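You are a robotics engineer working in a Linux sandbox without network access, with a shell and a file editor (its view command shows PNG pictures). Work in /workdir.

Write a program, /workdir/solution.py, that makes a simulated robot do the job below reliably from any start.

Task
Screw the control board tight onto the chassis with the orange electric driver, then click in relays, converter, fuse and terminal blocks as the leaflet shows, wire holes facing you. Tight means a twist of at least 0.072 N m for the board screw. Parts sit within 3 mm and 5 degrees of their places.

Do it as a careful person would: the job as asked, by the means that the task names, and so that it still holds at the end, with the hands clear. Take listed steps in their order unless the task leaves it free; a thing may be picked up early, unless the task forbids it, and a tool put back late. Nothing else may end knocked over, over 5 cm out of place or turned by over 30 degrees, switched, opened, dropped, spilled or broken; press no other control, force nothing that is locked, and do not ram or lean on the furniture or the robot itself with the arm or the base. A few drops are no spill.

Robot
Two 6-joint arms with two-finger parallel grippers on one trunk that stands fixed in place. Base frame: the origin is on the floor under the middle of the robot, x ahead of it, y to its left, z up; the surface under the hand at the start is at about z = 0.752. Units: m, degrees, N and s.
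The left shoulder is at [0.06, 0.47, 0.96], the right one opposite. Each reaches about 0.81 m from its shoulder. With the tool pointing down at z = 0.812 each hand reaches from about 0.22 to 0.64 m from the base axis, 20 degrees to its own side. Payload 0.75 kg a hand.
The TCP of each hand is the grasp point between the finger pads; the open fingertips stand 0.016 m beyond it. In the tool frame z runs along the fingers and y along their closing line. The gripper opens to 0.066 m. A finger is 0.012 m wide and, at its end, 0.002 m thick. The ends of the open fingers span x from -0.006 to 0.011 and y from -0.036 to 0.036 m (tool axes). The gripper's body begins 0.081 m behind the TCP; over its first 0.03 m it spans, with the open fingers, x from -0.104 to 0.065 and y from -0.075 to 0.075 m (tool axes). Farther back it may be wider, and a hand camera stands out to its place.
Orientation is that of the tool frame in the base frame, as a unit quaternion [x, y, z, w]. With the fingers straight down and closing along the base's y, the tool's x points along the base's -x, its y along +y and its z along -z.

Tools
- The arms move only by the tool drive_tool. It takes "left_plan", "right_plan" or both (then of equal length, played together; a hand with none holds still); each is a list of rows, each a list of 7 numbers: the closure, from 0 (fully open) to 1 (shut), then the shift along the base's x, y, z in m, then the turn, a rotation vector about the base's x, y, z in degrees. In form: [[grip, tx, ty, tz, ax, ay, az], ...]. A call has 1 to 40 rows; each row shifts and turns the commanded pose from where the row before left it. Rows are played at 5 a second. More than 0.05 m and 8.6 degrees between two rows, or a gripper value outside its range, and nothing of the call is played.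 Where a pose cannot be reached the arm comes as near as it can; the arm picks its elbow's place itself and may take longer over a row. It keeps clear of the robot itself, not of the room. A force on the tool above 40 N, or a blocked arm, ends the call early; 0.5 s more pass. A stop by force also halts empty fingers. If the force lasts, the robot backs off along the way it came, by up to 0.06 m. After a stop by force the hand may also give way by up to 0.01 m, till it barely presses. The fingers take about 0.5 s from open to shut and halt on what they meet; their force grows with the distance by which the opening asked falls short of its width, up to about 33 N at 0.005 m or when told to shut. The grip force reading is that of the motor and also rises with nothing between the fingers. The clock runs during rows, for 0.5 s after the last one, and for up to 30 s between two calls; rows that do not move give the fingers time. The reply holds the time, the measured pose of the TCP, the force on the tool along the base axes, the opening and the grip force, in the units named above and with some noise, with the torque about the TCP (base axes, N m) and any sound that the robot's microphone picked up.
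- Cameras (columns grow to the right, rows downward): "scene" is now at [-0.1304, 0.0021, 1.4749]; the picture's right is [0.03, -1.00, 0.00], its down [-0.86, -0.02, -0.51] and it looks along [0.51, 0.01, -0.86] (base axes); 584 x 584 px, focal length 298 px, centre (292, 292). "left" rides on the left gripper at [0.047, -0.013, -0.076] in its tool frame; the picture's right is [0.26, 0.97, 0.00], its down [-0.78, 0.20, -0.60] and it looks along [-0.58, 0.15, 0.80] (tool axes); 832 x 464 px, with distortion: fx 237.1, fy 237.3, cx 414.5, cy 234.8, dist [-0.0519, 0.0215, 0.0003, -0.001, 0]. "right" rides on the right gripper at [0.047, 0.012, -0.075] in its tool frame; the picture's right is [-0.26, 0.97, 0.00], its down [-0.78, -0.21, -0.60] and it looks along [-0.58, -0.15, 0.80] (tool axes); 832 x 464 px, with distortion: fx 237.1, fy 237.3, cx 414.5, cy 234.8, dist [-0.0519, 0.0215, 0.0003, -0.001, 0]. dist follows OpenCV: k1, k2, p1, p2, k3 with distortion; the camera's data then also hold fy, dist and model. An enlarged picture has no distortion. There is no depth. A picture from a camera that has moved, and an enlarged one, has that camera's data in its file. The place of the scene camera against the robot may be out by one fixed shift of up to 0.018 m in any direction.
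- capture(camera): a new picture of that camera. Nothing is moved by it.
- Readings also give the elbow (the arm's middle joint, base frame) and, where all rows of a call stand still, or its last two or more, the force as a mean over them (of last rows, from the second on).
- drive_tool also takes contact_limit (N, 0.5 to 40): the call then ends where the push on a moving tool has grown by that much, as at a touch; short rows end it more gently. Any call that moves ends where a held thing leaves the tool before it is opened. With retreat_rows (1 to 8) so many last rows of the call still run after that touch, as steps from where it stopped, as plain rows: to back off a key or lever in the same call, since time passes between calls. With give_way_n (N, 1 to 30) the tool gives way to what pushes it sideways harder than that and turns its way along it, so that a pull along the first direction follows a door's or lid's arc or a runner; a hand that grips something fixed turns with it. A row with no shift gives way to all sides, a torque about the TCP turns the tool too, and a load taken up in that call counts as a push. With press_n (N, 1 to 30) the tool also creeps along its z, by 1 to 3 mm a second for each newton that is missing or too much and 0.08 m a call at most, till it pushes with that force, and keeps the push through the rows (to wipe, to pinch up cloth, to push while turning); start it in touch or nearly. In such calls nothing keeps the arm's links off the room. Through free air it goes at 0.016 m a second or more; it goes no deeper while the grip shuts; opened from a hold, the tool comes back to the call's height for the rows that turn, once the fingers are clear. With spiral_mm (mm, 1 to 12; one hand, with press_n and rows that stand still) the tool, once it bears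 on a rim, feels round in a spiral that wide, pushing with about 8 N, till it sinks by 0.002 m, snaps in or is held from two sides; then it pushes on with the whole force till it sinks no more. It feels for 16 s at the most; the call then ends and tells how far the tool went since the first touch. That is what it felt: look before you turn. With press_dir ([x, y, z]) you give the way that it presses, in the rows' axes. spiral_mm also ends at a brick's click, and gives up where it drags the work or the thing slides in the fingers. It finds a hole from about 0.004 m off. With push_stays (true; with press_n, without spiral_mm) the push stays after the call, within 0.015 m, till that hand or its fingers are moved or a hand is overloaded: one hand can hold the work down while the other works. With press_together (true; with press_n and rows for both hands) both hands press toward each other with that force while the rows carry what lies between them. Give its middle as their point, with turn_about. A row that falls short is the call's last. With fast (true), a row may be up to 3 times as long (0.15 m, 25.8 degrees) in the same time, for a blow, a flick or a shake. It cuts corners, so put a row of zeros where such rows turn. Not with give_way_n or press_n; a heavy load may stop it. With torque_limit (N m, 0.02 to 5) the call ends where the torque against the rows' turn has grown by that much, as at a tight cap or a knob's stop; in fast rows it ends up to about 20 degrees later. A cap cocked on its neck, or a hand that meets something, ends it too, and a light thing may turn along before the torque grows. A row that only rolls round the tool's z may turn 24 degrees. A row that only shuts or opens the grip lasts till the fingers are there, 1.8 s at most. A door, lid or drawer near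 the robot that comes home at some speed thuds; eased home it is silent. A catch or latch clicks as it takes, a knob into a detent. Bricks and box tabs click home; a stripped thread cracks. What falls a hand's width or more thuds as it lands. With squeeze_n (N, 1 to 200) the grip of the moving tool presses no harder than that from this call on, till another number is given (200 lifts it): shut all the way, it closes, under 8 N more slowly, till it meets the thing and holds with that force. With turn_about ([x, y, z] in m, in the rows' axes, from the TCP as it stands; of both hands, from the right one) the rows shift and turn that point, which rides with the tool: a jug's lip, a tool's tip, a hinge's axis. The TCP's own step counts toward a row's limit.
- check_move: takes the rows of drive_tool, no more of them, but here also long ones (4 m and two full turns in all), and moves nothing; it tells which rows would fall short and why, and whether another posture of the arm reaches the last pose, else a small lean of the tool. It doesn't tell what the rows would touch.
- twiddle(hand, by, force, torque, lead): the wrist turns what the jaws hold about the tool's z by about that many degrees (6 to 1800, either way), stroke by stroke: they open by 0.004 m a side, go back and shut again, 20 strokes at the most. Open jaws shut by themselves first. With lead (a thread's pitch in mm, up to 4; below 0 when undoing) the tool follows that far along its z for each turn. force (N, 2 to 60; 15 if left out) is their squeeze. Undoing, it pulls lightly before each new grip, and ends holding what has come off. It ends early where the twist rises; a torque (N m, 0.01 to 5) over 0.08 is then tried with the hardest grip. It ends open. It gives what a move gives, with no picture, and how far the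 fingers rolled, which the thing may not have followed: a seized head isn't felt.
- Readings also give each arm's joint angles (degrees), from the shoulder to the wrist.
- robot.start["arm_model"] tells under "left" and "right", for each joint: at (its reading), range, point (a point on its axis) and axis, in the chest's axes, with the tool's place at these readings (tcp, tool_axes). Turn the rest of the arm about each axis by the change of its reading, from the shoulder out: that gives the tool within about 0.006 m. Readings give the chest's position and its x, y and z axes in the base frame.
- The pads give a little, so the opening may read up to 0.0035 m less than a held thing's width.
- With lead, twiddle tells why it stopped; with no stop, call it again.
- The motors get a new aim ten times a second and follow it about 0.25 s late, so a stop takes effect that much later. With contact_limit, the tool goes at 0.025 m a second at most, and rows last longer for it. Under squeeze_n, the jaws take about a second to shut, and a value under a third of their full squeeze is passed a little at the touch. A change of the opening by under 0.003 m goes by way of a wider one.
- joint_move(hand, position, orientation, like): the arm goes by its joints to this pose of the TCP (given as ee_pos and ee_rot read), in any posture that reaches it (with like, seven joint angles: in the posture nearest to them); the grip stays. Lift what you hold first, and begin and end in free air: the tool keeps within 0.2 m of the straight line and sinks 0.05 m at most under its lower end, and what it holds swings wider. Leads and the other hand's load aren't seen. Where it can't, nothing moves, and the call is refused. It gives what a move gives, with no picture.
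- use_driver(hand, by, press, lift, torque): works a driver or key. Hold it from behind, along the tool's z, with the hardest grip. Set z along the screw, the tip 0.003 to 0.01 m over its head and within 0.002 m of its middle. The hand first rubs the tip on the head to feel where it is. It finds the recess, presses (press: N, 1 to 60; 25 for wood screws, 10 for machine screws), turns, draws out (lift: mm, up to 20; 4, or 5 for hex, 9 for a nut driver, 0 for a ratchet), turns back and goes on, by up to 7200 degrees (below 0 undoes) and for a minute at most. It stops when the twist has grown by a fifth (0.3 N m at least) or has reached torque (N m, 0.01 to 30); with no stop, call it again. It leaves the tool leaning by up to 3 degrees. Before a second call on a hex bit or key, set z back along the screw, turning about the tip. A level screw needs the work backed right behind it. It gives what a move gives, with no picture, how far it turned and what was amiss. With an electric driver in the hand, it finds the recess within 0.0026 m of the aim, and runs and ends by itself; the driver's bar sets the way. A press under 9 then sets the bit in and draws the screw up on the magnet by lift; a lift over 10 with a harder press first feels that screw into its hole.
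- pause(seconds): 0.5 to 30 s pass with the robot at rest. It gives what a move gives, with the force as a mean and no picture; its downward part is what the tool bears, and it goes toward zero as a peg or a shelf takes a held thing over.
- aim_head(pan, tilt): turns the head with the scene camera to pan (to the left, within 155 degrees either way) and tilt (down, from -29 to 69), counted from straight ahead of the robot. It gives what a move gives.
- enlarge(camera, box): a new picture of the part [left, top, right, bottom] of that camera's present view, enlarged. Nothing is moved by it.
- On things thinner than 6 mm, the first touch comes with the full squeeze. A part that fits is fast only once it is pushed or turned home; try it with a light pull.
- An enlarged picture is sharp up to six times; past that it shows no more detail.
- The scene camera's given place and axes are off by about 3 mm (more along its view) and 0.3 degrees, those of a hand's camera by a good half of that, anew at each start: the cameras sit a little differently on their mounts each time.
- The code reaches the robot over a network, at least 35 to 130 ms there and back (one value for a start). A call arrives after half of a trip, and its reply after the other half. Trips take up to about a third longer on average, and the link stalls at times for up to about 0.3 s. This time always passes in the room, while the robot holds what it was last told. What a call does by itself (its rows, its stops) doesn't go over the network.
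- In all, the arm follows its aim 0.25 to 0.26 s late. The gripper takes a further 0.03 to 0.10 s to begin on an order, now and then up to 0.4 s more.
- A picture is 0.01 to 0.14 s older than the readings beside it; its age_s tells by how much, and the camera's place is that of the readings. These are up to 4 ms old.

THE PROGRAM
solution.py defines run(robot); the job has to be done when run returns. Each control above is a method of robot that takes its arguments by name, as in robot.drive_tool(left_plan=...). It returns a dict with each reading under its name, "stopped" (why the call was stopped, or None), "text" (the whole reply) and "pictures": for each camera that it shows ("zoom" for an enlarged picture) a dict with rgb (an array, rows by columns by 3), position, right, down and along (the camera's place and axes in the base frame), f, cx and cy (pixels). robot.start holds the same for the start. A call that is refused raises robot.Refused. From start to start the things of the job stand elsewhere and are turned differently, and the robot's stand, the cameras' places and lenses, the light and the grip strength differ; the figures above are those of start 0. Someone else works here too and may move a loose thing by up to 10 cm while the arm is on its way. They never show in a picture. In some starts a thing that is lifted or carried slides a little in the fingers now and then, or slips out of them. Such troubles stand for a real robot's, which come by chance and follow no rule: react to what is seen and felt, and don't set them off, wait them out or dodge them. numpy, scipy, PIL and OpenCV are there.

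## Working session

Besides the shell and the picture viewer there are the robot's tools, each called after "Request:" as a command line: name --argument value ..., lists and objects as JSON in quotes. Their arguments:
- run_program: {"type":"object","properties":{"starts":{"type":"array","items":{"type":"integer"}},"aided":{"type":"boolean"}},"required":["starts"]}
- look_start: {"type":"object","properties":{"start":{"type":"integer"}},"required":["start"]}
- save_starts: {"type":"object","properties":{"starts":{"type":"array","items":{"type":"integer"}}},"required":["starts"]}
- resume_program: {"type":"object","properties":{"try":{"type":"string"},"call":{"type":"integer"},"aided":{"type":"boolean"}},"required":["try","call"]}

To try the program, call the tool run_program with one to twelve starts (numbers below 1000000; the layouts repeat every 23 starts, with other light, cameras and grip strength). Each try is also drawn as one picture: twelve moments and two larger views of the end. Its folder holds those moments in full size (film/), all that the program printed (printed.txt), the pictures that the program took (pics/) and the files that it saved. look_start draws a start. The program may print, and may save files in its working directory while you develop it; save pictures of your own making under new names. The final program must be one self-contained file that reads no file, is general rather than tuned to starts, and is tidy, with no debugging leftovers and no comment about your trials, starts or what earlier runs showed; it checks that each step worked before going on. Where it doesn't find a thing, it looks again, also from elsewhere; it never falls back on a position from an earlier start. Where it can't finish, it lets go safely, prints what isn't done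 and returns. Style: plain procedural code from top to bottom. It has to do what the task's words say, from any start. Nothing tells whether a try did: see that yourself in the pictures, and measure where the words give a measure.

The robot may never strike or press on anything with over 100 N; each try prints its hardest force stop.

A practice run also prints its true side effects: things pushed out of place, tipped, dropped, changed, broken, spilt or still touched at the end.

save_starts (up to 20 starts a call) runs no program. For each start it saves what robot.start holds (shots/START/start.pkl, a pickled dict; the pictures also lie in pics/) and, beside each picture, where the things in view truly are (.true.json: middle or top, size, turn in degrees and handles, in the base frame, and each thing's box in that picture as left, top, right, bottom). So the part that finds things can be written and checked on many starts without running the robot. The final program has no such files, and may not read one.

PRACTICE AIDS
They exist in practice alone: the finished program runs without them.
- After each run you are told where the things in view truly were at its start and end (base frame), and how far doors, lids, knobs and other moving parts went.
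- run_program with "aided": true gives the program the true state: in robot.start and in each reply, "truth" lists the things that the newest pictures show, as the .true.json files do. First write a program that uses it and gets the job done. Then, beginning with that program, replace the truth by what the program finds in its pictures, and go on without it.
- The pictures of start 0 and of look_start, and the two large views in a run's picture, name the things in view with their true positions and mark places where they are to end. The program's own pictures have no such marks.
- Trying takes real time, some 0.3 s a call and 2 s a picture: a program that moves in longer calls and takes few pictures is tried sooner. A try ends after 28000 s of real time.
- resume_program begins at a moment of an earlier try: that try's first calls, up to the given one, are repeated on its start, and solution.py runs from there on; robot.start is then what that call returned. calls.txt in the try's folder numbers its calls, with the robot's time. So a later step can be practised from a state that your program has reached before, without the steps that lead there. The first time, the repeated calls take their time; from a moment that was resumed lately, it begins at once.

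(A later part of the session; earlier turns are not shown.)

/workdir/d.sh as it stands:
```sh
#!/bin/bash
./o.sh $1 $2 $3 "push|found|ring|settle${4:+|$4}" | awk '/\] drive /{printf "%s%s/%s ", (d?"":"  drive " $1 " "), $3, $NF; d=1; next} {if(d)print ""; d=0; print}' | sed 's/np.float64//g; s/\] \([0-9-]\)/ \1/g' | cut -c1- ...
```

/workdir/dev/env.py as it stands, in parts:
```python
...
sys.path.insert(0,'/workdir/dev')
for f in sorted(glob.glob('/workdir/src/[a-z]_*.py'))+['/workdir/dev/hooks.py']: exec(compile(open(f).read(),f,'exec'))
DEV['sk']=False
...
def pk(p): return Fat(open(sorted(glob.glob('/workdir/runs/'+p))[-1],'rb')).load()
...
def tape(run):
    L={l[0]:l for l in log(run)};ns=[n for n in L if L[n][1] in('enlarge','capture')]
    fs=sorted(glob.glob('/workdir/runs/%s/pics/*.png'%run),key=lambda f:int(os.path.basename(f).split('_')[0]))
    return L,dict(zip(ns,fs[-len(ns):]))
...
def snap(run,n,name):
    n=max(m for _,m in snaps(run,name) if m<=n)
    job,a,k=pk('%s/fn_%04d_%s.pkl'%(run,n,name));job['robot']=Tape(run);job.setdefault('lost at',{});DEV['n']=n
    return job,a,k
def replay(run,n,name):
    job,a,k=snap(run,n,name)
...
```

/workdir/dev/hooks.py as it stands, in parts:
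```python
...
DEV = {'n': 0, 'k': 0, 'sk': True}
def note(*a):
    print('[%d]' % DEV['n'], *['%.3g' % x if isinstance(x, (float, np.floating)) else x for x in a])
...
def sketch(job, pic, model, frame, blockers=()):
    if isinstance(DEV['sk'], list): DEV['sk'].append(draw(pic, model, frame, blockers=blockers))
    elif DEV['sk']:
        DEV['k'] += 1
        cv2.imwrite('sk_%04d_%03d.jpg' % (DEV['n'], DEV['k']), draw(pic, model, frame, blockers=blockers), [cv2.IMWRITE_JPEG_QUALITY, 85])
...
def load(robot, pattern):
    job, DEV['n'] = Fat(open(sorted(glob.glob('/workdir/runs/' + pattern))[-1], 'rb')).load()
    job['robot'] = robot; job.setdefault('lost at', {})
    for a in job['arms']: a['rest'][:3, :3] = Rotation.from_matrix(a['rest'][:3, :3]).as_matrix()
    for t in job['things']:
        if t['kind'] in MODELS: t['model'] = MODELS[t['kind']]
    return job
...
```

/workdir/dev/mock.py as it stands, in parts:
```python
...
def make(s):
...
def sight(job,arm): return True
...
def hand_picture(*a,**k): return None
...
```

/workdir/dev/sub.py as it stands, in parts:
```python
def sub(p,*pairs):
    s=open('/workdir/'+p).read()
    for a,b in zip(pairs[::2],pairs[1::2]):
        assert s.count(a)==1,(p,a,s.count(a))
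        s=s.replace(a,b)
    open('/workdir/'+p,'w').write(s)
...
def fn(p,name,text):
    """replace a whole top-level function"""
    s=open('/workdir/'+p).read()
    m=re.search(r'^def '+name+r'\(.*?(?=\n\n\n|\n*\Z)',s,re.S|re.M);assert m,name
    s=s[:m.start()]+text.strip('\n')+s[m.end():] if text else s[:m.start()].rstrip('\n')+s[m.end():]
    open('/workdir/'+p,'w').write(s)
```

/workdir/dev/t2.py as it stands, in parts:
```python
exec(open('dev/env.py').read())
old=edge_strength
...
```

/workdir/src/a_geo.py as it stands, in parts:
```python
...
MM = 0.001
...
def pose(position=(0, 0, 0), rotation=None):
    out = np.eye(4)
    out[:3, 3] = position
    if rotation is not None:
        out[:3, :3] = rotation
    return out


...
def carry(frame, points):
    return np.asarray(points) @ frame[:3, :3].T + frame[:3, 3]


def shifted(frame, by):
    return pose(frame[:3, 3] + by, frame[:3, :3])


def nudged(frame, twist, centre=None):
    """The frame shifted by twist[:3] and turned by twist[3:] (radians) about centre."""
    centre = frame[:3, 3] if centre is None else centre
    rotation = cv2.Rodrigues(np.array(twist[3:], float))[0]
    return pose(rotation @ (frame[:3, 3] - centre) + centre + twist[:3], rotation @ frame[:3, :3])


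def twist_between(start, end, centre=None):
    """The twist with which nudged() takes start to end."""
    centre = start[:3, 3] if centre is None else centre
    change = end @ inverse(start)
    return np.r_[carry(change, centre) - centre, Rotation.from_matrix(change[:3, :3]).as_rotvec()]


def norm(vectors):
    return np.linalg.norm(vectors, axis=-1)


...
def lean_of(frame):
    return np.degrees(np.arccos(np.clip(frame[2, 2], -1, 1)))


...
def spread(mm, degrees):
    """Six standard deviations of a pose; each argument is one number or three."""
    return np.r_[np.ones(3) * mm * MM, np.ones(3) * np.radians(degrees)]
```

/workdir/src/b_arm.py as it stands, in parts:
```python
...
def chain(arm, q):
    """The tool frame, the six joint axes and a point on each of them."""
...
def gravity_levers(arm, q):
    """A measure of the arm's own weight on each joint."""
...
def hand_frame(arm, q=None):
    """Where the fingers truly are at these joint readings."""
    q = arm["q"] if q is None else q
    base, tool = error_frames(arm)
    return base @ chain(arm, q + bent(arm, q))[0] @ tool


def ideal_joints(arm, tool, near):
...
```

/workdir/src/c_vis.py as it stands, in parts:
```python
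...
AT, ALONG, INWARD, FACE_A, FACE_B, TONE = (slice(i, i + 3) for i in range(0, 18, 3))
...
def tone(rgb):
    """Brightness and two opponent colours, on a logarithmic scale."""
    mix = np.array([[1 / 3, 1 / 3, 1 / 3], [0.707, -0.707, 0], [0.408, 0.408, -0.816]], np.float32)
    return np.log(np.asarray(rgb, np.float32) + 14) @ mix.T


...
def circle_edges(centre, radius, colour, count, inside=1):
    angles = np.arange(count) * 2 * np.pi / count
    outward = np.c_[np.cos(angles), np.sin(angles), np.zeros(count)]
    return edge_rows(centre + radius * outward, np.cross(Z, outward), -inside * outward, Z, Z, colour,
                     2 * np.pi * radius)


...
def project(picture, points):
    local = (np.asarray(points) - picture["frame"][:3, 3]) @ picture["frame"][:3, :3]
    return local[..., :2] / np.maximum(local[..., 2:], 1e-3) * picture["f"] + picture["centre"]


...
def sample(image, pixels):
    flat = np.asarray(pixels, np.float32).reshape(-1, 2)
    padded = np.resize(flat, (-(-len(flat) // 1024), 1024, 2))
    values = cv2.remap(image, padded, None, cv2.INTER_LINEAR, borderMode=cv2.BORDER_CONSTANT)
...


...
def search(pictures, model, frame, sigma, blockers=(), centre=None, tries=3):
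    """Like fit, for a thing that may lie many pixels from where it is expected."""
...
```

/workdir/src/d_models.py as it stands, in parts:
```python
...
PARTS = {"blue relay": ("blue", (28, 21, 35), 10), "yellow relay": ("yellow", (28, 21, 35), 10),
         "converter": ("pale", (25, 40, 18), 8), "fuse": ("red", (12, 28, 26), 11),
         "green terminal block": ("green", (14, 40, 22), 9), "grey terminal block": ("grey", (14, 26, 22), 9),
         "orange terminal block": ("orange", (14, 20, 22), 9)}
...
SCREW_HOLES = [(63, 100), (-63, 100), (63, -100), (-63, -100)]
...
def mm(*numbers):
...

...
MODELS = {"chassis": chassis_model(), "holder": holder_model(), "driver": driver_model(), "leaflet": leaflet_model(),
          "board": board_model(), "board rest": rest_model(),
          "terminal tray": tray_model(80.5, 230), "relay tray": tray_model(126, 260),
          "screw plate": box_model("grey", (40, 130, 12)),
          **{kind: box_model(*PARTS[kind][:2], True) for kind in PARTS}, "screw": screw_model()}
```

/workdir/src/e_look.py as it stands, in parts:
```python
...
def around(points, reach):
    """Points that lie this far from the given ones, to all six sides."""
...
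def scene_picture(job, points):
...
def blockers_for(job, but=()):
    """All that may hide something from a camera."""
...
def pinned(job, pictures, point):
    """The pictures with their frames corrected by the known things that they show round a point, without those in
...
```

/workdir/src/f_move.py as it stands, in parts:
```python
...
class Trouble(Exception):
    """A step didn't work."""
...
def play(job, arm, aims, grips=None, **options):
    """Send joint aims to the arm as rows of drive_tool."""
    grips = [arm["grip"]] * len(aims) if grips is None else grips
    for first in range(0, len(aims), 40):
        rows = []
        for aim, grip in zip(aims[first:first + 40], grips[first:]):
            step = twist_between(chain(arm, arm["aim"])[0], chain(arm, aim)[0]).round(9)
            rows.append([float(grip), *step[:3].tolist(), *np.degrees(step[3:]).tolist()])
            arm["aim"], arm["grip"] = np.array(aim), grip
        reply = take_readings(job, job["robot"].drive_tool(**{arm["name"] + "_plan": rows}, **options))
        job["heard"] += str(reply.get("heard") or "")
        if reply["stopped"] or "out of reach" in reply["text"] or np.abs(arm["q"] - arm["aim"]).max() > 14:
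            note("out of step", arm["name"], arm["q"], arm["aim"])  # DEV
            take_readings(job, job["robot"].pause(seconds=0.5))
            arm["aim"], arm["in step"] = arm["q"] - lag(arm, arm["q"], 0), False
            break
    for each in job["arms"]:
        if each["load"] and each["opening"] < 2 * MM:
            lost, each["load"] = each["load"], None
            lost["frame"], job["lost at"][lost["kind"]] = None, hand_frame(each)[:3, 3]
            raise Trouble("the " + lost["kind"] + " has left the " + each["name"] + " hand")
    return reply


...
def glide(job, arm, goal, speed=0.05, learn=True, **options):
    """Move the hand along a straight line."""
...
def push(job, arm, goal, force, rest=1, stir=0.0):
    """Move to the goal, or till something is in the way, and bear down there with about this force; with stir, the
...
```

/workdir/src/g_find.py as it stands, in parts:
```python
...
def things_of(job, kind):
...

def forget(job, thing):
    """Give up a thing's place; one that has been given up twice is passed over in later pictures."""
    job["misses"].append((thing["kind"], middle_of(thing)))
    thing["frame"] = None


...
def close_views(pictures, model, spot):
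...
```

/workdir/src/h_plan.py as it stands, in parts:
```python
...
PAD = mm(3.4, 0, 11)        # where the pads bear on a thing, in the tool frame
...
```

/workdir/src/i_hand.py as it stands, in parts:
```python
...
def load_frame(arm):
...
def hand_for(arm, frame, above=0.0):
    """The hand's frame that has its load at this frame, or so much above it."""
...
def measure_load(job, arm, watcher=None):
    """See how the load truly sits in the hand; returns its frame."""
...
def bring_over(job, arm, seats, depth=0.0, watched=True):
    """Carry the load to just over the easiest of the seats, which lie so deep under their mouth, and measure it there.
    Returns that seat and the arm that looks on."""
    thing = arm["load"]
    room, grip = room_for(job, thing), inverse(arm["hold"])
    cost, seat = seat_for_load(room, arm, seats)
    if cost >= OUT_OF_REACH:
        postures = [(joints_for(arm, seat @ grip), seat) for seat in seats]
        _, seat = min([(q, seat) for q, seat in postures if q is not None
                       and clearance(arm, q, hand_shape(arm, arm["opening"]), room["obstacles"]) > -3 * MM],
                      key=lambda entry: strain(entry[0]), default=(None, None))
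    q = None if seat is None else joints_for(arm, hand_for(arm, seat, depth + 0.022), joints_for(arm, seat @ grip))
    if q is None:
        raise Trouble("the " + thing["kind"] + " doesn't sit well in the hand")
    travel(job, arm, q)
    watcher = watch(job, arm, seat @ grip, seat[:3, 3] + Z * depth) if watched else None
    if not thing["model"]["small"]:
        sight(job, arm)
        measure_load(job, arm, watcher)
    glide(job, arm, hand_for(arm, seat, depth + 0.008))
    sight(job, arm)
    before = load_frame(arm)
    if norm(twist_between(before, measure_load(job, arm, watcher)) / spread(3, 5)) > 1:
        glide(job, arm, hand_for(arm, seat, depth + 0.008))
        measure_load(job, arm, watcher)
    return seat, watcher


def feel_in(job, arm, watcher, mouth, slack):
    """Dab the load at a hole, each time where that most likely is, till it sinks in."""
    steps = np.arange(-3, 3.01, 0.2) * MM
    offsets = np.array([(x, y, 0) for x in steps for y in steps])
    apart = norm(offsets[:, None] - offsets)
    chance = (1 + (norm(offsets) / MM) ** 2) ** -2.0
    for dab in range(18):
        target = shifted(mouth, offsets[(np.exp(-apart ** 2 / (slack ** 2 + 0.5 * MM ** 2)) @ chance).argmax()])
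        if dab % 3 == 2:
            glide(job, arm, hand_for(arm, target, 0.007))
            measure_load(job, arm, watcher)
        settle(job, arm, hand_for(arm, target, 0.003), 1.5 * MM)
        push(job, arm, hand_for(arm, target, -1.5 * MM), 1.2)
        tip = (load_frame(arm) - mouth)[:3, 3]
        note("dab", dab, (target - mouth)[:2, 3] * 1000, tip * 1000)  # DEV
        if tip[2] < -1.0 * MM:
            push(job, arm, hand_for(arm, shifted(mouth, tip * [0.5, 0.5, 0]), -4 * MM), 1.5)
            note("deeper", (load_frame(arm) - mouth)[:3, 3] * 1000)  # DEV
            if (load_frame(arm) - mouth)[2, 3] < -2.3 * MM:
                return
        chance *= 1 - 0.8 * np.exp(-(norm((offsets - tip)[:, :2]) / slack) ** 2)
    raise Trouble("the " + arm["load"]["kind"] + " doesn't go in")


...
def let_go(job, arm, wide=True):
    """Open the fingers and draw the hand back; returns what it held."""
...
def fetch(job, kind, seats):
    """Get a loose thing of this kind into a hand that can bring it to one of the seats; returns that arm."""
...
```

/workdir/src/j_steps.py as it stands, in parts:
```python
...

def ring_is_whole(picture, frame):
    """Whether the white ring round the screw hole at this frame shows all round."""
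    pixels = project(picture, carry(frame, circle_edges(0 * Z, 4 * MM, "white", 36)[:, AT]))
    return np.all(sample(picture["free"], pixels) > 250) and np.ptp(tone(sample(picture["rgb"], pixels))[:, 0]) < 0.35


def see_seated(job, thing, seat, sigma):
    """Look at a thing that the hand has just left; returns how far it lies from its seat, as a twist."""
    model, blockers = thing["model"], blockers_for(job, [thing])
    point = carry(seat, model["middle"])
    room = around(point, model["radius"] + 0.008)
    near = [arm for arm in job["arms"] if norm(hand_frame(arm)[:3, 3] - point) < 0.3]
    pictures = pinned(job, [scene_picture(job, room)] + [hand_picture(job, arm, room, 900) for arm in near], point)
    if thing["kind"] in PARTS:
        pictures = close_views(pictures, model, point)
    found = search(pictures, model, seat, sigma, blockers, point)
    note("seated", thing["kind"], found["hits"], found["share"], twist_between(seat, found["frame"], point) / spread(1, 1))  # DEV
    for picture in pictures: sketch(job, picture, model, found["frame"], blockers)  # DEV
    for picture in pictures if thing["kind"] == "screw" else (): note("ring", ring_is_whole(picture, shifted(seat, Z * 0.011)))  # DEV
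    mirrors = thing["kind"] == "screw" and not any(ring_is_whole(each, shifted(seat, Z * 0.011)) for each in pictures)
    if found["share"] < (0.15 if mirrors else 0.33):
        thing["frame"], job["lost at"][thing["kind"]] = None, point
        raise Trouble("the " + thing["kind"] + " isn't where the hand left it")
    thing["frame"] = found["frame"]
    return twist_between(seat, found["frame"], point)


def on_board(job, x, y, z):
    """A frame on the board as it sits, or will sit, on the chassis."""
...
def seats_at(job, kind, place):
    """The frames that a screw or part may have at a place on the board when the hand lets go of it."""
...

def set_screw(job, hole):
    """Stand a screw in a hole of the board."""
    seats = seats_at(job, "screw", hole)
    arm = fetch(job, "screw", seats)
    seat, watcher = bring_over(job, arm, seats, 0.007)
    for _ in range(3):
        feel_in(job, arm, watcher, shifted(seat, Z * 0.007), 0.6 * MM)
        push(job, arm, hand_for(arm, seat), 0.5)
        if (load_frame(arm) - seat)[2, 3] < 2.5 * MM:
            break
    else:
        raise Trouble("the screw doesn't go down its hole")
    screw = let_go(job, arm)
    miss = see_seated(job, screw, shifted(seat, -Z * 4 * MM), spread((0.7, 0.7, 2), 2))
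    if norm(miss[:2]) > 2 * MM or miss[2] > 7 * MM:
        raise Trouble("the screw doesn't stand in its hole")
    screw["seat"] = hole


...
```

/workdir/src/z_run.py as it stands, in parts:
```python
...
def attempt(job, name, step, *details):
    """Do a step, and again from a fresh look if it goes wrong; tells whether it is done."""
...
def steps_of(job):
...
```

```bash
cd /workdir && python3 - <<'E'
import sys;sys.path.insert(0,'dev')
from sub import *
fn('src/j_steps.py','ring_is_whole','''def near_pictures(job, point, reach):
    """Pictures of the place round a point, from the head and from each hand that is near it."""
    room = around(point, reach)
    near = [arm for arm in job["arms"] if norm(hand_frame(arm)[:3, 3] - point) < 0.3]
    return pinned(job, [scene_picture(job, room)] + [hand_picture(job, arm, room, 900) for arm in near], point)


def hole_is_empty(job, hole):
    """Whether any camera shows a screw hole dark, with its white ring all round it."""
    frame = on_board(job, *hole, 0)
    circles = carry(frame, [circle_edges(0 * Z, radius, "white", 36)[:, AT] for radius in mm(4, 1.6)])
    for picture in near_pictures(job, frame[:3, 3], 0.022):
        pixels = project(picture, circles)
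        ring, middle = tone(sample(picture["rgb"], pixels))[..., 0]
        note("ring", np.ptp(ring), ring.min() - middle.max(), np.all(sample(picture["free"], pixels) > 250))  # DEV
        sketch(job, picture, MODELS["screw"], shifted(frame, -Z * 0.011))  # DEV
        if np.ptp(ring) < 0.35 and ring.min() > middle.max() + 0.35:
            return True
    return False
''')
fn('src/j_steps.py','see_seated','''def see_seated(job, thing, seat, sigma):
    """Look at a thing that the hand has just left; returns how far it lies from its seat, as a twist."""
    model, blockers = thing["model"], blockers_for(job, [thing])
    point = carry(seat, model["middle"])
    pictures = near_pictures(job, point, model["radius"] + 0.008)
    if thing["kind"] in PARTS:
        pictures = close_views(pictures, model, point)
    found = search(pictures, model, seat, sigma, blockers, point, 2)
    note("seated", thing["kind"], found["hits"], found["share"], twist_between(seat, found["frame"], point) / spread(1, 1))  # DEV
    for picture in pictures: sketch(job, picture, model, found["frame"], blockers)  # DEV
    if found["share"] < 0.33:
        lose(job, thing, point)
        raise Trouble("the " + thing["kind"] + " isn't where the hand left it")
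    thing["frame"] = found["frame"]
    return twist_between(seat, found["frame"], point)
''')
fn('src/j_steps.py','set_screw','''def check_screw(job, screw):
    hole = screw["seat"]
    if hole_is_empty(job, hole):
        lose(job, screw, on_board(job, *hole, 0)[:3, 3])
        raise Trouble("the screw doesn't stand in its hole")


def set_screw(job, hole):
    """Stand a screw in a hole of the board."""
    seats = seats_at(job, "screw", hole)
    arm = fetch(job, "screw", seats)
    seat, watcher = bring_over(job, arm, seats, 0.007)
    for _ in range(4):
        feel_in(job, arm, watcher, shifted(seat, Z * 0.007), 0.6 * MM)
        push(job, arm, hand_for(arm, seat, -1.5 * MM), 0.5)
        if (load_frame(arm) - seat)[2, 3] > MM:
            push(job, arm, hand_for(arm, seat, -1.5 * MM), 0.5, stir=1.5 * MM)
        if (load_frame(arm) - seat)[2, 3] < MM and not hole_is_empty(job, hole):
            break
        glide(job, arm, shifted(hand_frame(arm), Z * 0.025), learn=False)
        sight(job, arm)
        measure_load(job, arm, watcher)
    else:
        raise Trouble("the screw doesn't go down its hole")
    screw = let_go(job, arm)
    screw["seat"], screw["frame"] = hole, on_board(job, *hole, -11)
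    check_screw(job, screw)
''')
sub('src/j_steps.py','''        measure_load(job, arm, watcher)
        glide(job, arm, hand_for(arm, seat, 0.013))
    ring = on_board(job, *hole, 0)
    if ring_is_whole(pinned(job, [scene_picture(job, around(ring[:3, 3], 0.02))], ring[:3, 3])[0], ring):
        screws[0]["seat"], screws[0]["frame"], job["lost at"]["screw"] = None, None, ring[:3, 3]
''','''        measure_load(job, arm, watcher)
        glide(job, arm, hand_for(arm, seat, 0.013))
        check_screw(job, screws[0])
''')
sub('src/f_move.py','''            lost, each["load"] = each["load"], None
            lost["frame"], job["lost at"][lost["kind"]] = None, hand_frame(each)[:3, 3]
''','''            lost, each["load"] = each["load"], None
            lose(job, lost, hand_frame(each)[:3, 3])
''')
sub('src/g_find.py','''def forget(job, thing):''','''def lose(job, thing, point):
    """Note that a thing has gone astray near this point."""
    thing["frame"], thing["seat"], job["lost at"][thing["kind"]] = None, None, point


def forget(job, thing):''')
sub('src/i_hand.py','''    glide(job, arm, hand_for(arm, seat, depth + 0.008))
    sight(job, arm)
    before = load_frame(arm)
    if norm(twist_between(before, measure_load(job, arm, watcher)) / spread(3, 5)) > 1:
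        glide(job, arm, hand_for(arm, seat, depth + 0.008))
''','''    height = depth + (0.019 if thing["kind"] == "screw" else 0.008)
    glide(job, arm, hand_for(arm, seat, height))
    sight(job, arm)
    before = load_frame(arm)
    if norm(twist_between(before, measure_load(job, arm, watcher)) / spread(3, 5)) > 1:
        glide(job, arm, hand_for(arm, seat, height))
''','''            glide(job, arm, hand_for(arm, target, 0.007))
''','''            glide(job, arm, hand_for(arm, target, 0.019 - 0.004 * (dab % 2)))
''')
sub('dev/hooks.py','''    for a in job['arms']: a['rest']''','''    for a in job['arms']: a.setdefault('first hold', a['hold'])
    for a in job['arms']: a['rest']''')
sub('dev/env.py',"DEV['n']=n\n    return job,a,k","DEV['n']=n\n    for x in job['arms']: x.setdefault('first hold',x['hold'])\n    return job,a,k")
E
./build.sh dev/full.py; ./d.sh 027_start25 118 180 | cut -c1-160; grep -n "stopped\|While" runs/027_start{25,32,34}/out.txt runs/025_start52/out.txt | cut -c1-260
```

```text
[118] seated screw 39 0.52 [-0.61 -0. -5.21 0.45 0.59 0. ]
[118] saved step06 t=156 cpu=36
[118] STEP 6 set a screw at (-63, 100)
[118] plan screw [0.58 -0.06 0.75] right cost 2.77 pitch 45 width 0.009 skew 0 stop None
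[122] close screw 60 86 1.65 [-0.98 -0.12 0.25 -0.2 0.17 1.09]
[124] near 112 0.615 0.698 [-1.74 0.19 1.53 0.06 -0.01 0.15]
[127] opening 7.8 9 [1.53 -2.67 -0.66 0.49 0.23 -0.29]
[137] load 62 0.785 [-0.04 -0.02 0.1 4.77 -1.53 -4.63] tip [-0.44 -2.1 0.38]
[141] load 64 0.78 [0.07 -0.05 -0.27 0.29 -0.69 -0.35] tip [-0.09 -0.19 -0.12]
[143] dab 0 [0. 0.] [0.55 1.67 -0.01]
[147] dab 1 [0. 0.] [1.46 0.48 -0.02]
[151] load 64 0.79 [0.32 -0.09 -0.1 -0.15 -0.46 0.17] tip [0.23 -0.03 0.01]
[154] dab 2 [0. 0.] [-0.53 -1.02 -6.75]
[155] deeper [-0.62 -1.19 -6.43]
While trying to set a screw at (-63, 100): the right hand doesn't reach
[155] saved trouble t=200 cpu=39
[158] load 52 0.912 [-0.02 0.14 -0.33 -1.31 -1.4 1.15] tip [-0.27 0.68 0.04]
[163] load 54 0.947 [-0.08 -0.04 0.27 -0.25 0.04 0.19] tip [-0.06 0.05 0.26]
[179] plan screw [0.29 0.1 0.75] left cost 0.0101 pitch 0.694 width 0.009 skew 0 stop None
runs/027_start25/out.txt:236:While trying to set a screw at (-63, 100): the right hand doesn't reach
runs/027_start25/out.txt:673:While trying to tighten the screw at (63, 100): the screw doesn't get tight
runs/027_start25/out.txt:678:   # 466 drive_tool {'stopped': 'stopped in row 4 (right hand): the arm was blocked; the commanded pose is now the measured one', 'stopped in row 4 (right hand)': 'the arm was blocked; the commanded pose is now the measured one'}
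runs/027_start25/out.txt:680:While trying to tighten the screw at (63, 100): the right arm was stopped on its way
runs/027_start25/out.txt:686:   # 473 drive_tool {'stopped': 'stopped in row 20 (right hand): the arm was blocked; the commanded pose is now the measured one', 'stopped in row 20 (right hand)': 'the arm was blocked; the commanded pose is now the measured one'}
runs/027_start25/out.txt:688:While trying to tighten the screw at (63, 100): the right arm was stopped on its way
runs/027_start25/out.txt:692:   # 478 drive_tool {'stopped': 'stopped in row 21 (right hand): the arm was blocked; the commanded pose is now the measured one', 'stopped in row 21 (right hand)': 'the arm was blocked; the commanded pose is now the measured one'}
runs/027_start25/out.txt:694:While trying to tighten the screw at (63, 100): the right arm was stopped on its way
runs/027_start25/out.txt:697:   # 482 drive_tool {'stopped': 'stopped in row 21 (right hand): the arm was blocked; the commanded pose is now the measured one', 'stopped in row 21 (right hand)': 'the arm was blocked; the commanded pose is now the measured one'}
runs/027_start25/out.txt:699:While trying to tighten the screw at (63, 100): the right arm was stopped on its way
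runs/027_start25/out.txt:701:   # 485 drive_tool {'stopped': 'stopped in row 22 (right hand): the arm was blocked; the commanded pose is now the measured one', 'stopped in row 22 (right hand)': 'the arm was blocked; the commanded pose is now the measured one'}
runs/027_start25/out.txt:703:While trying to tighten the screw at (63, 100): the right arm was stopped on its way
runs/027_start25/out.txt:707:   # 490 drive_tool {'stopped': 'stopped in row 39 (right hand): the arm was blocked; the commanded pose is now the measured one', 'stopped in row 39 (right hand)': 'the arm was blocked; the commanded pose is now the measured one'}
runs/027_start25/out.txt:709:While clearing the right hand: the right arm was stopped on its way
runs/027_start32/out.txt:513:   # 340 drive_tool {'stopped': 'stopped in row 26 (right hand): the arm was blocked; the commanded pose is now the measured one', 'stopped in row 26 (right hand)': 'the arm was blocked; the commanded pose is now the measured one'}
runs/027_start32/out.txt:515:While trying to tighten the screw at (63, 100): the right arm was stopped on its way
runs/027_start34/out.txt:289:While trying to set a screw at (-63, -100): no hand can get at the screw
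runs/027_start34/out.txt:545:   # 357 drive_tool {'stopped': 'stopped in row 26 (right hand): the arm was blocked; the commanded pose is now the measured one', 'stopped in row 26 (right hand)': 'the arm was blocked; the commanded pose is now the measured one'}
runs/027_start34/out.txt:547:While trying to tighten the screw at (63, 100): the right arm was stopped on its way
runs/027_start34/out.txt:1015:While trying to click in the orange terminal block at (-57, -52.2): no hand can get at the orange terminal block
runs/027_start34/out.txt:1030:While trying to click in the orange terminal block at (-57, -52.2): no hand can get at the orange terminal block
runs/027_start34/out.txt:1073:While trying to click in the orange terminal block at (-57, -52.2): no orange terminal block is to be seen
runs/027_start34/out.txt:1088:While trying to click in the orange terminal block at (-57, -52.2): no hand can get at the orange terminal block
runs/027_start34/out.txt:1103:While trying to click in the orange terminal block at (-57, -52.2): no hand can get at the orange terminal block
runs/027_start34/out.txt:1145:While trying to click in the orange terminal block at (-57, -52.2): no orange terminal block is to be seen
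runs/025_start52/out.txt:505:   # 332 drive_tool {'stopped': 'stopped in row 5 (right hand): the arm was blocked; the commanded pose is now the measured one', 'stopped in row 5 (right hand)': 'the arm was blocked; the commanded pose is now the measured one'}
runs/025_start52/out.txt:507:While trying to put the driver back: the right arm was stopped on its way
runs/025_start52/out.txt:511:   # 336 drive_tool {'stopped': 'stopped in row 6 (right hand): the arm was blocked; the commanded pose is now the measured one', 'stopped in row 6 (right hand)': 'the arm was blocked; the commanded pose is now the measured one'}
runs/025_start52/out.txt:513:While trying to put the driver back: the right arm was stopped on its way
runs/025_start52/out.txt:518:   # 341 drive_tool {'stopped': 'stopped in row 6 (right hand): the arm was blocked; the commanded pose is now the measured one', 'stopped in row 6 (right hand)': 'the arm was blocked; the commanded pose is now the measured one'}
runs/025_start52/out.txt:520:While trying to put the driver back: the right arm was stopped on its way
runs/025_start52/out.txt:524:   # 345 drive_tool {'stopped': 'stopped in row 7 (right hand): the arm was blocked; the commanded pose is now the measured one', 'stopped in row 7 (right hand)': 'the arm was blocked; the commanded pose is now the measured one'}
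runs/025_start52/out.txt:526:While trying to put the driver back: the right arm was stopped on its way
runs/025_start52/out.txt:531:   # 350 drive_tool {'stopped': 'stopped in row 6 (right hand): the arm was blocked; the commanded pose is now the measured one', 'stopped in row 6 (right hand)': 'the arm was blocked; the commanded pose is now the measured one'}
runs/025_start52/out.txt:533:While trying to put the driver back: the right arm was stopped on its way
runs/025_start52/out.txt:654:While trying to click in the yellow relay at (48.3, 19): the yellow relay isn't where it was seen
```

```bash
cd /workdir && cat > dev/blk.py <<'E'
exec(open('/workdir/dev/env.py').read())
np.set_printoptions(precision=1)
def rows_of(run,n):
    L=tape(run)[0];job,_=pk(run+'/job_*step03.pkl');name='right' if 'right_plan' in L[n][2] else 'left';arm=job['arms'][name=='right']
    # rebuild the commanded pose from the last joint_move
    m=max(k for k in L if k<n and L[k][1]=='joint_move' and L[k][2]['hand']==name)
    T=pose(L[m][2]['position'],Rotation.from_quat(L[m][2]['orientation']).as_matrix());q=np.delete(L[m][2]['like'],2)*arm['signs'];out=[]
    for k in range(m+1,n+1):
        if k in L and L[k][1]=='drive_tool' and name+'_plan' in L[k][2]:
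            out=[q]
            for r in L[k][2][name+'_plan']:
                T=nudged(T,np.r_[r[1:4],np.radians(r[4:])]);q=ideal_joints(arm,T,q);out.append(q)
    rd=lambda k:np.delete(L[k][3][name+'_joint angles'],2)*arm['signs']
    p=max(k for k in L if k<n and name+'_ee_pos' in L[k][3])
    return arm,out,rd(p),rd(n),L[n][3],L[p][3]
if __name__=='__main__':
  for a in sys.argv[1:]:
    run,n=a.split(':');arm,out,q0,q1,r,r0=rows_of(run,int(n))
    k=int(r['stopped'].split()[3]) if r['stopped'] else len(out)-1
    print(a,len(out)-1,'rows; stop',k,'dt %.1f'%(r['t']-r0['t']),'\n before',q0,'aim',out[0],'lever %.2f'%gravity_levers(arm,q0)[1],'\n after ',q1,'F',r[arm['name']+'_contact_force'],chain(arm,q1)[0][:3,3]*1000,'lever %.2f'%gravity_levers(arm,q1)[1])
    for i in sorted({max(k-8,1),max(k-4,1),k-2,k-1,k,len(out)-1}): print('  ',i,out[i],chain(arm,out[i])[0][:3,3]*1000)
E
python3 dev/blk.py 027_start25:466 027_start25:473 027_start25:490 027_start32:340 027_start34:357
```

```text
027_start25:466 40 rows; stop 4 dt 1.6 
 before [ 56.4  61.6  43.1 -36.1  -8.9  37.6] aim [ 56.3  55.5  40.6 -42.8  -7.8  44.2] lever 1.20 
 after  [ 56.4  61.6  43.1 -35.   -8.4  36.5] F [0.0, 0.3, -2.2] [477.6 188.8 946.8] lever 1.20
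   1 [ 56.3  55.3  40.7 -42.5  -7.5  44. ] [ 476.9  187.3 1048.8]
   2 [ 56.3  55.   40.7 -42.   -7.1  43.5] [ 477.7  186.2 1051.3]
   3 [ 56.3  54.7  40.8 -41.5  -6.6  43. ] [ 478.5  185.2 1053.7]
   4 [ 56.3  54.4  40.9 -41.   -6.2  42.5] [ 479.3  184.1 1056.2]
   40 [ 50.6  43.   59.3 -22.7 -12.8  25.6] [ 516.4  113.6 1072.7]
027_start25:473 40 rows; stop 20 dt 4.6 
 before [  56.4   59.8   39.2 -143.4   -7.1  146. ] aim [  56.3   57.2   38.  -144.4   -6.8  147.3] lever 1.20 
 after  [  55.7   59.6   40.7 -140.6  -10.5  143.2] F [-1.7, -1.9, -2.4] [476.2 181.2 943.6] lever 1.19
   12 [  56.3   53.8   37.6 -144.3   -8.8  147.1] [ 474.9  183.9 1051.7]
   16 [  56.    52.6   38.4 -142.4   -9.6  145.2] [ 474.1  181.  1059.4]
   18 [  55.7   52.    39.6 -139.8  -10.1  142.6] [ 475.   178.  1056.5]
   19 [  55.5   51.7   40.2 -138.5  -10.4  141.3] [ 475.4  176.4 1055.1]
   20 [  55.3   51.4   40.8 -137.2  -10.7  140. ] [ 475.7  174.9 1053.8]
   40 [  51.7   45.5   52.9 -110.7  -16.1  114.3] [ 477.9  142.7 1036.7]
027_start25:490 40 rows; stop 39 dt 8.4 
 before [  54.9   58.3   28.5 -166.1  -36.9  168.4] aim [  54.8   55.9   27.4 -165.6  -36.1  168.2] lever 1.18 
 after  [  48.6   52.4   53.2 -112.   -38.6  115.2] F [-3.3, -4.1, -2.2] [436.9 132.3 927.9] lever 1.12
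   31 [  50.    46.8   47.1 -123.   -38.1  126.5] [ 438.5  141.1 1023.1]
   35 [  49.1   45.3   50.5 -115.7  -38.4  119.4] [ 436.2  135.7 1029. ]
   37 [  48.6   44.3   52.6 -111.   -38.7  114.8] [ 435.4  131.9 1033.4]
   38 [  48.3   43.7   53.8 -108.4  -38.8  112.2] [ 435.2  129.6 1036. ]
   39 [  48.    43.1   55.2 -105.5  -38.9  109.4] [ 435.3  127.  1039. ]
   40 [  47.6   42.5   56.6 -102.4  -39.1  106.4] [ 435.6  124.  1042.3]
027_start32:340 40 rows; stop 26 dt 5.9 
 before [ 68.5  54.9  54.9  47.3 -26.3 -48.8] aim [ 68.6  51.3  53.6  48.2 -26.6 -50.4] lever 1.15 
 after  [ 65.2  48.7  71.8  22.1 -34.4 -28.2] F [-2.9, -4.2, -1.1] [399.9 164.5 967.1] lever 1.09
   18 [ 66.1  45.5  64.   33.3 -31.  -38.6] [ 407.4  173.2 1050.9]
   22 [ 65.   43.   68.4  27.1 -32.8 -33.6] [ 408.8  161.  1056.9]
   24 [ 64.3  41.4  71.3  23.1 -34.  -30.4] [ 408.5  153.2 1060.4]
   25 [ 63.9  40.5  72.9  20.7 -34.7 -28.5] [ 407.9  148.8 1062.2]
   26 [ 63.5  39.5  74.7  18.2 -35.5 -26.5] [ 407.  144. 1064.]
   40 [ 51.7  12.3 123.2 -50.9 -56.   28.6] [ 260.3   -9.4 1019.8]
027_start34:357 40 rows; stop 26 dt 5.7 
 before [ 55.8  54.4  51.9 -69.5 -26.3  68.6] aim [ 55.7  50.8  51.5 -68.4 -26.5  67.9] lever 1.15 
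 after  [ 56.2  48.1  68.7 -58.4 -30.4  56.7] F [-3.1, -3.9, -0.7] [382.8 166.9 950. ] lever 1.09
   18 [ 56.2  44.7  62.1 -62.1 -28.9  61.3] [ 390.3  176.9 1036.8]
   22 [ 56.4  42.1  66.7 -59.4 -30.   58.4] [ 381.3  168.8 1038.2]
   24 [ 56.5  40.4  69.7 -57.6 -30.7  56.5] [ 375.4  163.  1039. ]
   25 [ 56.6  39.4  71.5 -56.6 -31.1  55.4] [ 371.8  159.3 1039.5]
   26 [ 56.7  38.3  73.4 -55.4 -31.6  54.2] [ 368.1  155.3 1040. ]
   40 [ 58.9   8.  126.3 -24.1 -43.8  21.1] [ 273.2   -6.4 1028.7]
```

```bash
cd /workdir && cat dev/mock.py | head -80; grep -h "driver plan" runs/02[57]*/out.txt | cut -c1-200 | sed 's/np.float64//g'
```

```text
"""whole job on a kinematic stand-in, vision stubbed: checks reach, routes and plans"""
exec(open('/workdir/dev/env.py').read())
import io,contextlib,traceback
NAMES={'white converter':'converter','red fuse carrier':'fuse','board screw':'screw','control board':'board','control chassis':'chassis','electric cross screwdriver':'driver'}
class Mock:
    class Refused(Exception): pass
    def __init__(s,start): s.start=start;s.r={'t':0};s.rows=0;s.calls=0
def truth_of(s):
    T={}
    for c in ['scene','left','right']:
        for t in json.load(open(f'/workdir/shots/{s}/pics/000_{c}.true.json'))['things']:
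            if 'centre' in t: T[t['name'],tuple(t['centre'])]=t
    return list(T.values())
def make(s):
    robot=Mock(pickle.load(open(f'/workdir/shots/{s}/start.pkl','rb')));job=new_job(robot);rng=np.random.default_rng(s+int(os.environ.get('SEED',0))*100)
    job['things'][0]['model']={'solids':[solid(0*Z,(3,3,MAT)),solid(0 * Z, (2 * DECK_FRONT, 1.3, DECK_TOP))]}
    for t in truth_of(s):
        k=NAMES.get(t['name'],t['name'])
        L=[x for x in things_of(job,k) if x['frame'] is None]
        if not L: continue
        z={'board':.7616,'chassis':.752,'driver':.746}.get(k,t['foot_top_z'][0])
        f=upright([*t['centre'][:2],z],t['yaw']+90)
        if k=='screw' and t['tilt']>45: f=upright([*t['centre'][:2],z+.004],rng.uniform(0,360))@pose(rotation=turn(Y,82))@pose(-Z*.012)
        L[0]['frame']=f;L[0]['marks']=np.ones(2)
    c,d=things_of(job,'chassis')[0],things_of(job,'driver')[0]
    if c['frame'] is None: c['frame']=pose(d['frame'][:3,3]+mm(-141,288,6))
    d['frame']=pose(c['frame'][:3,3]+mm(145.5,-288,-6))
    things_of(job,'holder')[0]['frame']=pose(d['frame'][:3,3]+mm(0,-43,-6))
    things_of(job,'leaflet')[0]['frame']=pose(c['frame'][:3,3]+mm(255,40,-12))
    things_of(job,'board rest')[0]['frame']=shifted(things_of(job,'board')[0]['frame'],-Z*.0216)
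    for i,x in enumerate(things_of(job,'screw')):
        if x['frame'] is None: x['frame']=upright(c['frame'][:3,3]+mm(-150+20*i,-230-75*i,-8),rng.uniform(0,360))@pose(rotation=turn(Y,82))@pose(-Z*.012)
    for x in job['things']:
        if x['frame'] is None and x['kind'] in PARTS: x['frame']=upright(c['frame'][:3,3]+mm(-50,-500,-12),20);x['marks']=np.ones(2)
    g=bench_grid(.004,MAT+.003);job['bench']=np.uint8((g[...,0]>c['frame'][0,3]-.2)&(np.abs(g[...,1]-c['frame'][1,3])<.65))
    job['bare']=np.uint8(np.min([distances(g.reshape(-1,3),packed([b]))[0] for b in solids_of(standing(job)[1:])],0).reshape(g.shape[:2])>.004)
    for a in job['arms']:
        a['error']=rng.normal(size=len(ERROR_SIGMA))*ERROR_SIGMA*.6;a['q']=a['park'].copy();a['aim']=a['q'].copy();a['in step']=True
    return job
WORST=[]
def play(job,arm,aims,grips=None,**o):
    r=job['robot'];r.rows+=len(aims);r.calls+=1
    for a in aims:
        st=twist_between(chain(arm,arm['aim'])[0],chain(arm,a)[0]);assert norm(st[:3])<.05 and np.degrees(norm(st[3:]))<8.6,st
        arm['aim']=np.array(a)
    if grips: arm['grip']=grips[-1]
    arm['q']=arm['aim'].copy();arm['opening']=arm['width'] if arm['grip']==1 else (1-arm['grip'])*.066
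    job['heard']='snap'
    return {'stopped':None}
def lag(a,q,w): return np.zeros(6)
def push(job,arm,goal,force,rest=1,stir=0):
    q=joints_for(arm,goal,arm['q'])
    if q is None: raise Trouble('push reach')
    return play(job,arm,paced(arm,[arm['aim'],q],.02)+[q]*2)
def drive(job,arm,seat): push(job,arm,hand_for(arm,seat),3);note('drive q',arm['name'],arm['q']);return .4
def sight(job,arm): return True
def survey(job):
    for a in job['arms']: park(job,a)
def look_closely(job,arm,thing): return None
def hand_picture(*a,**k): return None
def fit(p,m,f,*a,**k): return {'frame':f,'share':1,'hits':99,'shown':99}
search=fit
def measure_load(job,arm,*a,**k): return load_frame(arm)
def see_seated(job,thing,seat,sigma): thing['frame']=seat;return np.zeros(6)
def save(*a): pass
measure_tip=forget=save
_close=close_on
def close_on(job,arm,thing,grip,width): arm['width']=width;_close(job,arm,thing,grip,width)
_watch=watch
def watch(job,arm,*a):
    w=_watch(job,arm,*a)
    if w is None: print('While: no watcher',arm['load']['kind'])
    return w
if __name__=='__main__':
  for s in map(int,sys.argv[1:]):
    job=make(s);o=io.StringIO();t0=time.time();steps=steps_of(job)[3:]
    with contextlib.redirect_stdout(o):
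        try:
            for st in steps:
                note('STEP',st[0],time.time()-t0)
[191] driver plan right 2.77 [0.  0.  0.2] 45 [(0.4), (0.3), (0.3), (0.3)]
[420] driver plan right 0.885 [0.   0.   0.17] 45 [(0.4)]
[190] driver plan right 4.46 [0.   0.   0.17] 75 [(0.7), (0.8), (1.4), (0.7)]
[386] driver plan right 1.72 [0.   0.   0.17] 45 [(0.3)]
[201] driver plan right 5.76 [0.   0.   0.17] 95 [(1.1), (1.1), (1.4), (1.1)]
[368] driver plan right 4.59 [0.   0.   0.17] 95 [(1.1), (1.4)]
[464] driver plan right 5.58 [0.   0.   0.17] 95 [(1.1), (1.4)]
[557] driver plan right 6.59 [0.   0.   0.17] 95 [(1.1), (1.4)]
[661] driver plan right 7.58 [0.   0.   0.17] 95 [(1.1), (1.4)]
[757] driver plan right 8.58 [0.   0.   0.17] 95 [(1.1), (1.4)]
[262] driver plan right 6.65 [0.   0.   0.17] 95 [(1.1), (1.1), (1.1), (2.3)]
[216] driver plan right 12.1 [0.  0.  0.2] 85 [(0.9), (1.3), (0.9), 100.0]
[372] driver plan right 8.46 [0.  0.  0.2] 45 [100.0]
[248] driver plan right 12 [0.  0.  0.2] 85 [(0.9), (1.2), 100.0, (0.9)]
[393] driver plan right 8.3 [0.  0.  0.2] 45 [100.0]
```

```bash
cd /workdir && sed -i 's/^measure_tip=forget=save/measure_tip=forget=hole_is_empty=save/' dev/mock.py && sed -n 80,100p dev/mock.py; cat > dev/mdrv.py <<'E'
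__name__='x'
exec(open('/workdir/dev/mock.py').read())
def drive(job,arm,seat):
    push(job,arm,hand_for(arm,seat),3);R.append('%s %.2f w%d'%(arm['name'][0],gravity_levers(arm,arm['q'])[1],arm['q'][4]));return .4
_c=close_on
def close_on(job,arm,thing,grip,width):
    _c(job,arm,thing,grip,width);R.append('[%s p%d h%d %.2f]'%(arm['name'][0],round(180-lean_of(grip)),round(carry(grip,PAD)[2]*1000),gravity_levers(arm,arm['q'])[1]))
for s in map(int,sys.argv[1:]):
    job=make(s);R=[];b=things_of(job,'board')[0];b['frame']=on_board(job,0,0,0);b['seat']='c'
    for x,h in zip(things_of(job,'screw'),SCREW_HOLES): x['seat'],x['frame']=h,on_board(job,*h,-11)
    o=io.StringIO()
    with contextlib.redirect_stdout(o):
        for st in steps_of(job)[9:14]: attempt(job,*st)
    print(s,b['frame'][:2,3],' | '.join(R),[l[13:] for l in o.getvalue().split('\n') if l.startswith('While')][:2],flush=True)
E
python3 dev/mdrv.py $(seq 0 11) > /tmp/a1 & python3 dev/mdrv.py $(seq 12 22) > /tmp/a2; wait; cat /tmp/a1 /tmp/a2
```

```text
                note('STEP',st[0],time.time()-t0)
                try: st[1](job,*st[2:])
                except Trouble as e: print('While',st[0],e);tidy_up(job)
            stand_down(job)
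        except Exception: print('While crash',traceback.format_exc()[-500:].replace('\n','|'))
    L=o.getvalue().split('\n');open('/tmp/mock_%d.txt'%s,'w').write(o.getvalue())
    costs=[(float(l.split('cost ')[1].split()[0]),l.split('plan ')[1].split(' [')[0]) for l in L if '] plan ' in l]
    print(s,things_of(job,'chassis')[0]['frame'][:2,3],'cpu %.0f sim %.0f'%(time.time()-t0,job['robot'].rows*.2+job['robot'].calls*.65),'stops',sum('] plan ' in l and 'stop None' not in l for l in L),'over',sum('hand over' in l for l in L),[c for c in costs if c[0]>6],*[l[5:] for l in L if l.startswith('While')],sep=' | ',flush=True)
0 [ 0.43 -0.05] [r p45 h195 0.96] | r 0.55 w31 | r 0.76 w34 | r 0.89 w29 | r 1.04 w36 []
1 [0.53 0.  ] [r p85 h165 0.93] | r 0.72 w-48 | r 0.91 w-37 | r 1.01 w-29 | r 1.18 w-24 []
2 [0.43 0.1 ] [r p95 h195 0.89] | r 0.78 w-62 | r 0.93 w-52 | r 1.10 w-36 | r 1.22 w-21 []
3 [0.48 0.  ] [r p65 h165 0.84] | r 0.66 w-29 | r 1.03 w73 | r 1.07 w50 | r 1.15 w28 []
4 [ 0.43 -0.05] [r p45 h195 0.95] | r 0.55 w33 | r 0.75 w29 | r 0.88 w30 | r 1.04 w38 []
5 [0.48 0.  ] [r p65 h165 0.85] | r 0.67 w-28 | r 1.05 w74 | r 1.07 w51 | r 1.15 w28 []
6 [ 0.53 -0.05] [r p75 h165 0.90] | r 0.65 w-36 | r 0.86 w-28 | r 0.96 w-31 | r 1.14 w29 []
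7 [0.43 0.05] [r p65 h165 0.81] | r 0.69 w-31 | r 1.04 w76 | r 1.07 w42 | r 1.16 w26 []
8 [ 0.43 -0.05] [r p45 h195 0.94] | r 0.54 w30 | r 0.75 w32 | r 0.88 w29 | r 1.03 w37 []
9 [0.48 0.1 ] [r p85 h195 0.94] | r 0.80 w-39 | r 0.97 w-29 | r 1.16 w-29 | [l p45 h135 0.78] | l 0.85 w34 | [r p45 h195 0.90] []
10 [0.48 0.  ] [r p65 h165 0.86] | r 0.69 w-27 | r 1.04 w69 | r 1.08 w47 | r 1.17 w30 []
11 [0.48 0.1 ] [r p85 h195 0.94] | r 0.80 w-40 | r 0.96 w-30 | r 1.15 w-26 | [l p45 h135 0.79] | l 0.85 w32 | [r p45 h195 0.93] []
12 [ 0.43 -0.15] [r p45 h165 1.01] | r 0.43 w31 | r 0.67 w29 | r 0.74 w30 | r 0.91 w30 []
13 [0.43 0.1 ] [r p95 h165 0.88] | r 0.78 w-66 | r 0.92 w-56 | r 1.09 w-39 | r 1.20 w-25 []
14 [ 0.43 -0.05] [r p45 h195 0.96] | r 0.56 w34 | r 0.77 w35 | r 0.89 w30 | r 1.04 w37 []
15 [0.48 0.  ] [r p65 h165 0.86] | r 0.68 w-29 | r 0.88 w-28 | r 1.06 w47 | r 1.15 w27 []
16 [0.48 0.  ] [r p65 h165 0.84] | r 0.66 w-29 | r 1.04 w73 | r 1.07 w50 | r 1.15 w27 []
17 [0.48 0.05] [r p95 h165 0.92] | r 0.77 w-65 | r 0.93 w-53 | r 1.07 w-41 | r 1.20 w-26 []
18 [0.43 0.  ] [r p65 h165 0.76] | r 0.60 w-33 | r 0.79 w-28 | r 1.07 w63 | r 1.10 w29 []
19 [0.48 0.1 ] [r p85 h195 0.94] | r 0.81 w-40 | r 0.97 w-30 | r 1.16 w-27 | [l p45 h135 0.79] | l 0.84 w35 | [r p45 h195 0.95] []
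20 [0.48 0.  ] [r p55 h165 0.83] | r 0.88 w84 | r 0.87 w35 | r 0.97 w29 | r 1.12 w33 []
21 [ 0.43 -0.15] [r p45 h165 1.00] | r 0.42 w32 | r 0.67 w33 | r 0.73 w31 | r 0.90 w29 []
22 [0.48 0.  ] [r p65 h165 0.87] | r 0.72 w-34 | r 1.06 w77 | r 1.09 w55 | r 1.16 w30 []
```

```bash
cd /workdir && python3 - <<'E'
__name__='x'
exec(open('dev/blk.py').read())
job,_=pk('027_start25/job_*step03.pkl');arm=job['arms'][1]
for f in sorted(glob.glob('runs/0[12]*/log2.pkl')):
    run=f.split('/')[1];L=[l for l in log(run) if 'right_ee_pos' in l[3]]
    for a,b in zip(L,L[1:]):
        if b[1]!='drive_tool' or 'right_plan' not in b[2] or not 0.038<a[3]['right_opening']<0.043 or b[2]['right_plan'][0][0]<1: continue
        q0,q1=(np.delete(x[3]['right_joint angles'],2)*arm['signs'] for x in (a,b));lv=gravity_levers(arm,q0)[1];R=np.array(b[2]['right_plan'])
        if lv>1.06 and (len(R)>17 or b[3]['stopped']) and a[3]['right_ee_pos'][2]>0.88:
            print(run,b[0],'lever %.2f->%.2f'%(lv,gravity_levers(arm,q1)[1]),'sh %.1f->%.1f el %.0f->%.0f'%(q0[1],q1[1],q0[2],q1[2]),'rows',len(R),'dt %.1f'%(b[3]['t']-a[3]['t']),(b[3]['stopped'] or '')[:17])
E
```

```text
025_start52 332 lever 1.15->1.14 sh 54.8->54.2 el 51->52 rows 22 dt 1.6 stopped in row 5 
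025_start52 336 lever 1.15->1.14 sh 54.1->53.1 el 47->49 rows 22 dt 1.8 stopped in row 6 
025_start52 341 lever 1.14->1.13 sh 52.7->51.2 el 43->48 rows 21 dt 1.7 stopped in row 6 
025_start52 345 lever 1.14->1.08 sh 51.4->45.9 el 40->65 rows 18 dt 1.9 stopped in row 7 
025_start52 350 lever 1.08->1.04 sh 43.5->41.9 el 56->73 rows 14 dt 1.8 stopped in row 6 
027_start25 410 lever 1.20->1.19 sh 65.9->64.7 el 45->46 rows 22 dt 4.9 
027_start25 429 lever 1.20->1.19 sh 65.1->63.8 el 44->46 rows 23 dt 5.1 
027_start25 443 lever 1.20->1.19 sh 64.0->62.9 el 46->46 rows 24 dt 5.4 
027_start25 457 lever 1.20->1.19 sh 63.5->62.7 el 45->46 rows 23 dt 5.2 
027_start25 466 lever 1.20->1.20 sh 61.6->61.6 el 43->43 rows 40 dt 1.6 stopped in row 4 
027_start25 473 lever 1.20->1.19 sh 59.8->59.6 el 39->41 rows 40 dt 4.6 stopped in row 20
027_start25 478 lever 1.19->1.19 sh 59.0->59.0 el 38->39 rows 40 dt 4.8 stopped in row 21
027_start25 482 lever 1.19->1.19 sh 58.6->58.5 el 36->37 rows 40 dt 4.7 stopped in row 21
027_start25 485 lever 1.19->1.18 sh 58.3->58.3 el 36->36 rows 40 dt 4.9 stopped in row 22
027_start25 490 lever 1.18->1.12 sh 58.3->52.4 el 28->53 rows 40 dt 8.4 stopped in row 39
027_start25 495 lever 1.12->0.77 sh 50.8->18.7 el 51->114 rows 35 dt 7.6 
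027_start32 338 lever 1.15->1.15 sh 55.5->55.3 el 55->55 rows 18 dt 4.2 
027_start32 340 lever 1.15->1.09 sh 54.9->48.7 el 55->72 rows 40 dt 5.9 stopped in row 26
027_start32 346 lever 1.08->0.88 sh 44.8->25.7 el 69->99 rows 24 dt 5.5 
027_start34 355 lever 1.15->1.15 sh 55.1->54.8 el 53->52 rows 18 dt 4.2 
027_start34 357 lever 1.15->1.09 sh 54.4->48.1 el 52->69 rows 40 dt 5.7 stopped in row 26
027_start34 362 lever 1.08->0.86 sh 45.8->23.6 el 66->99 rows 28 dt 6.3 
```

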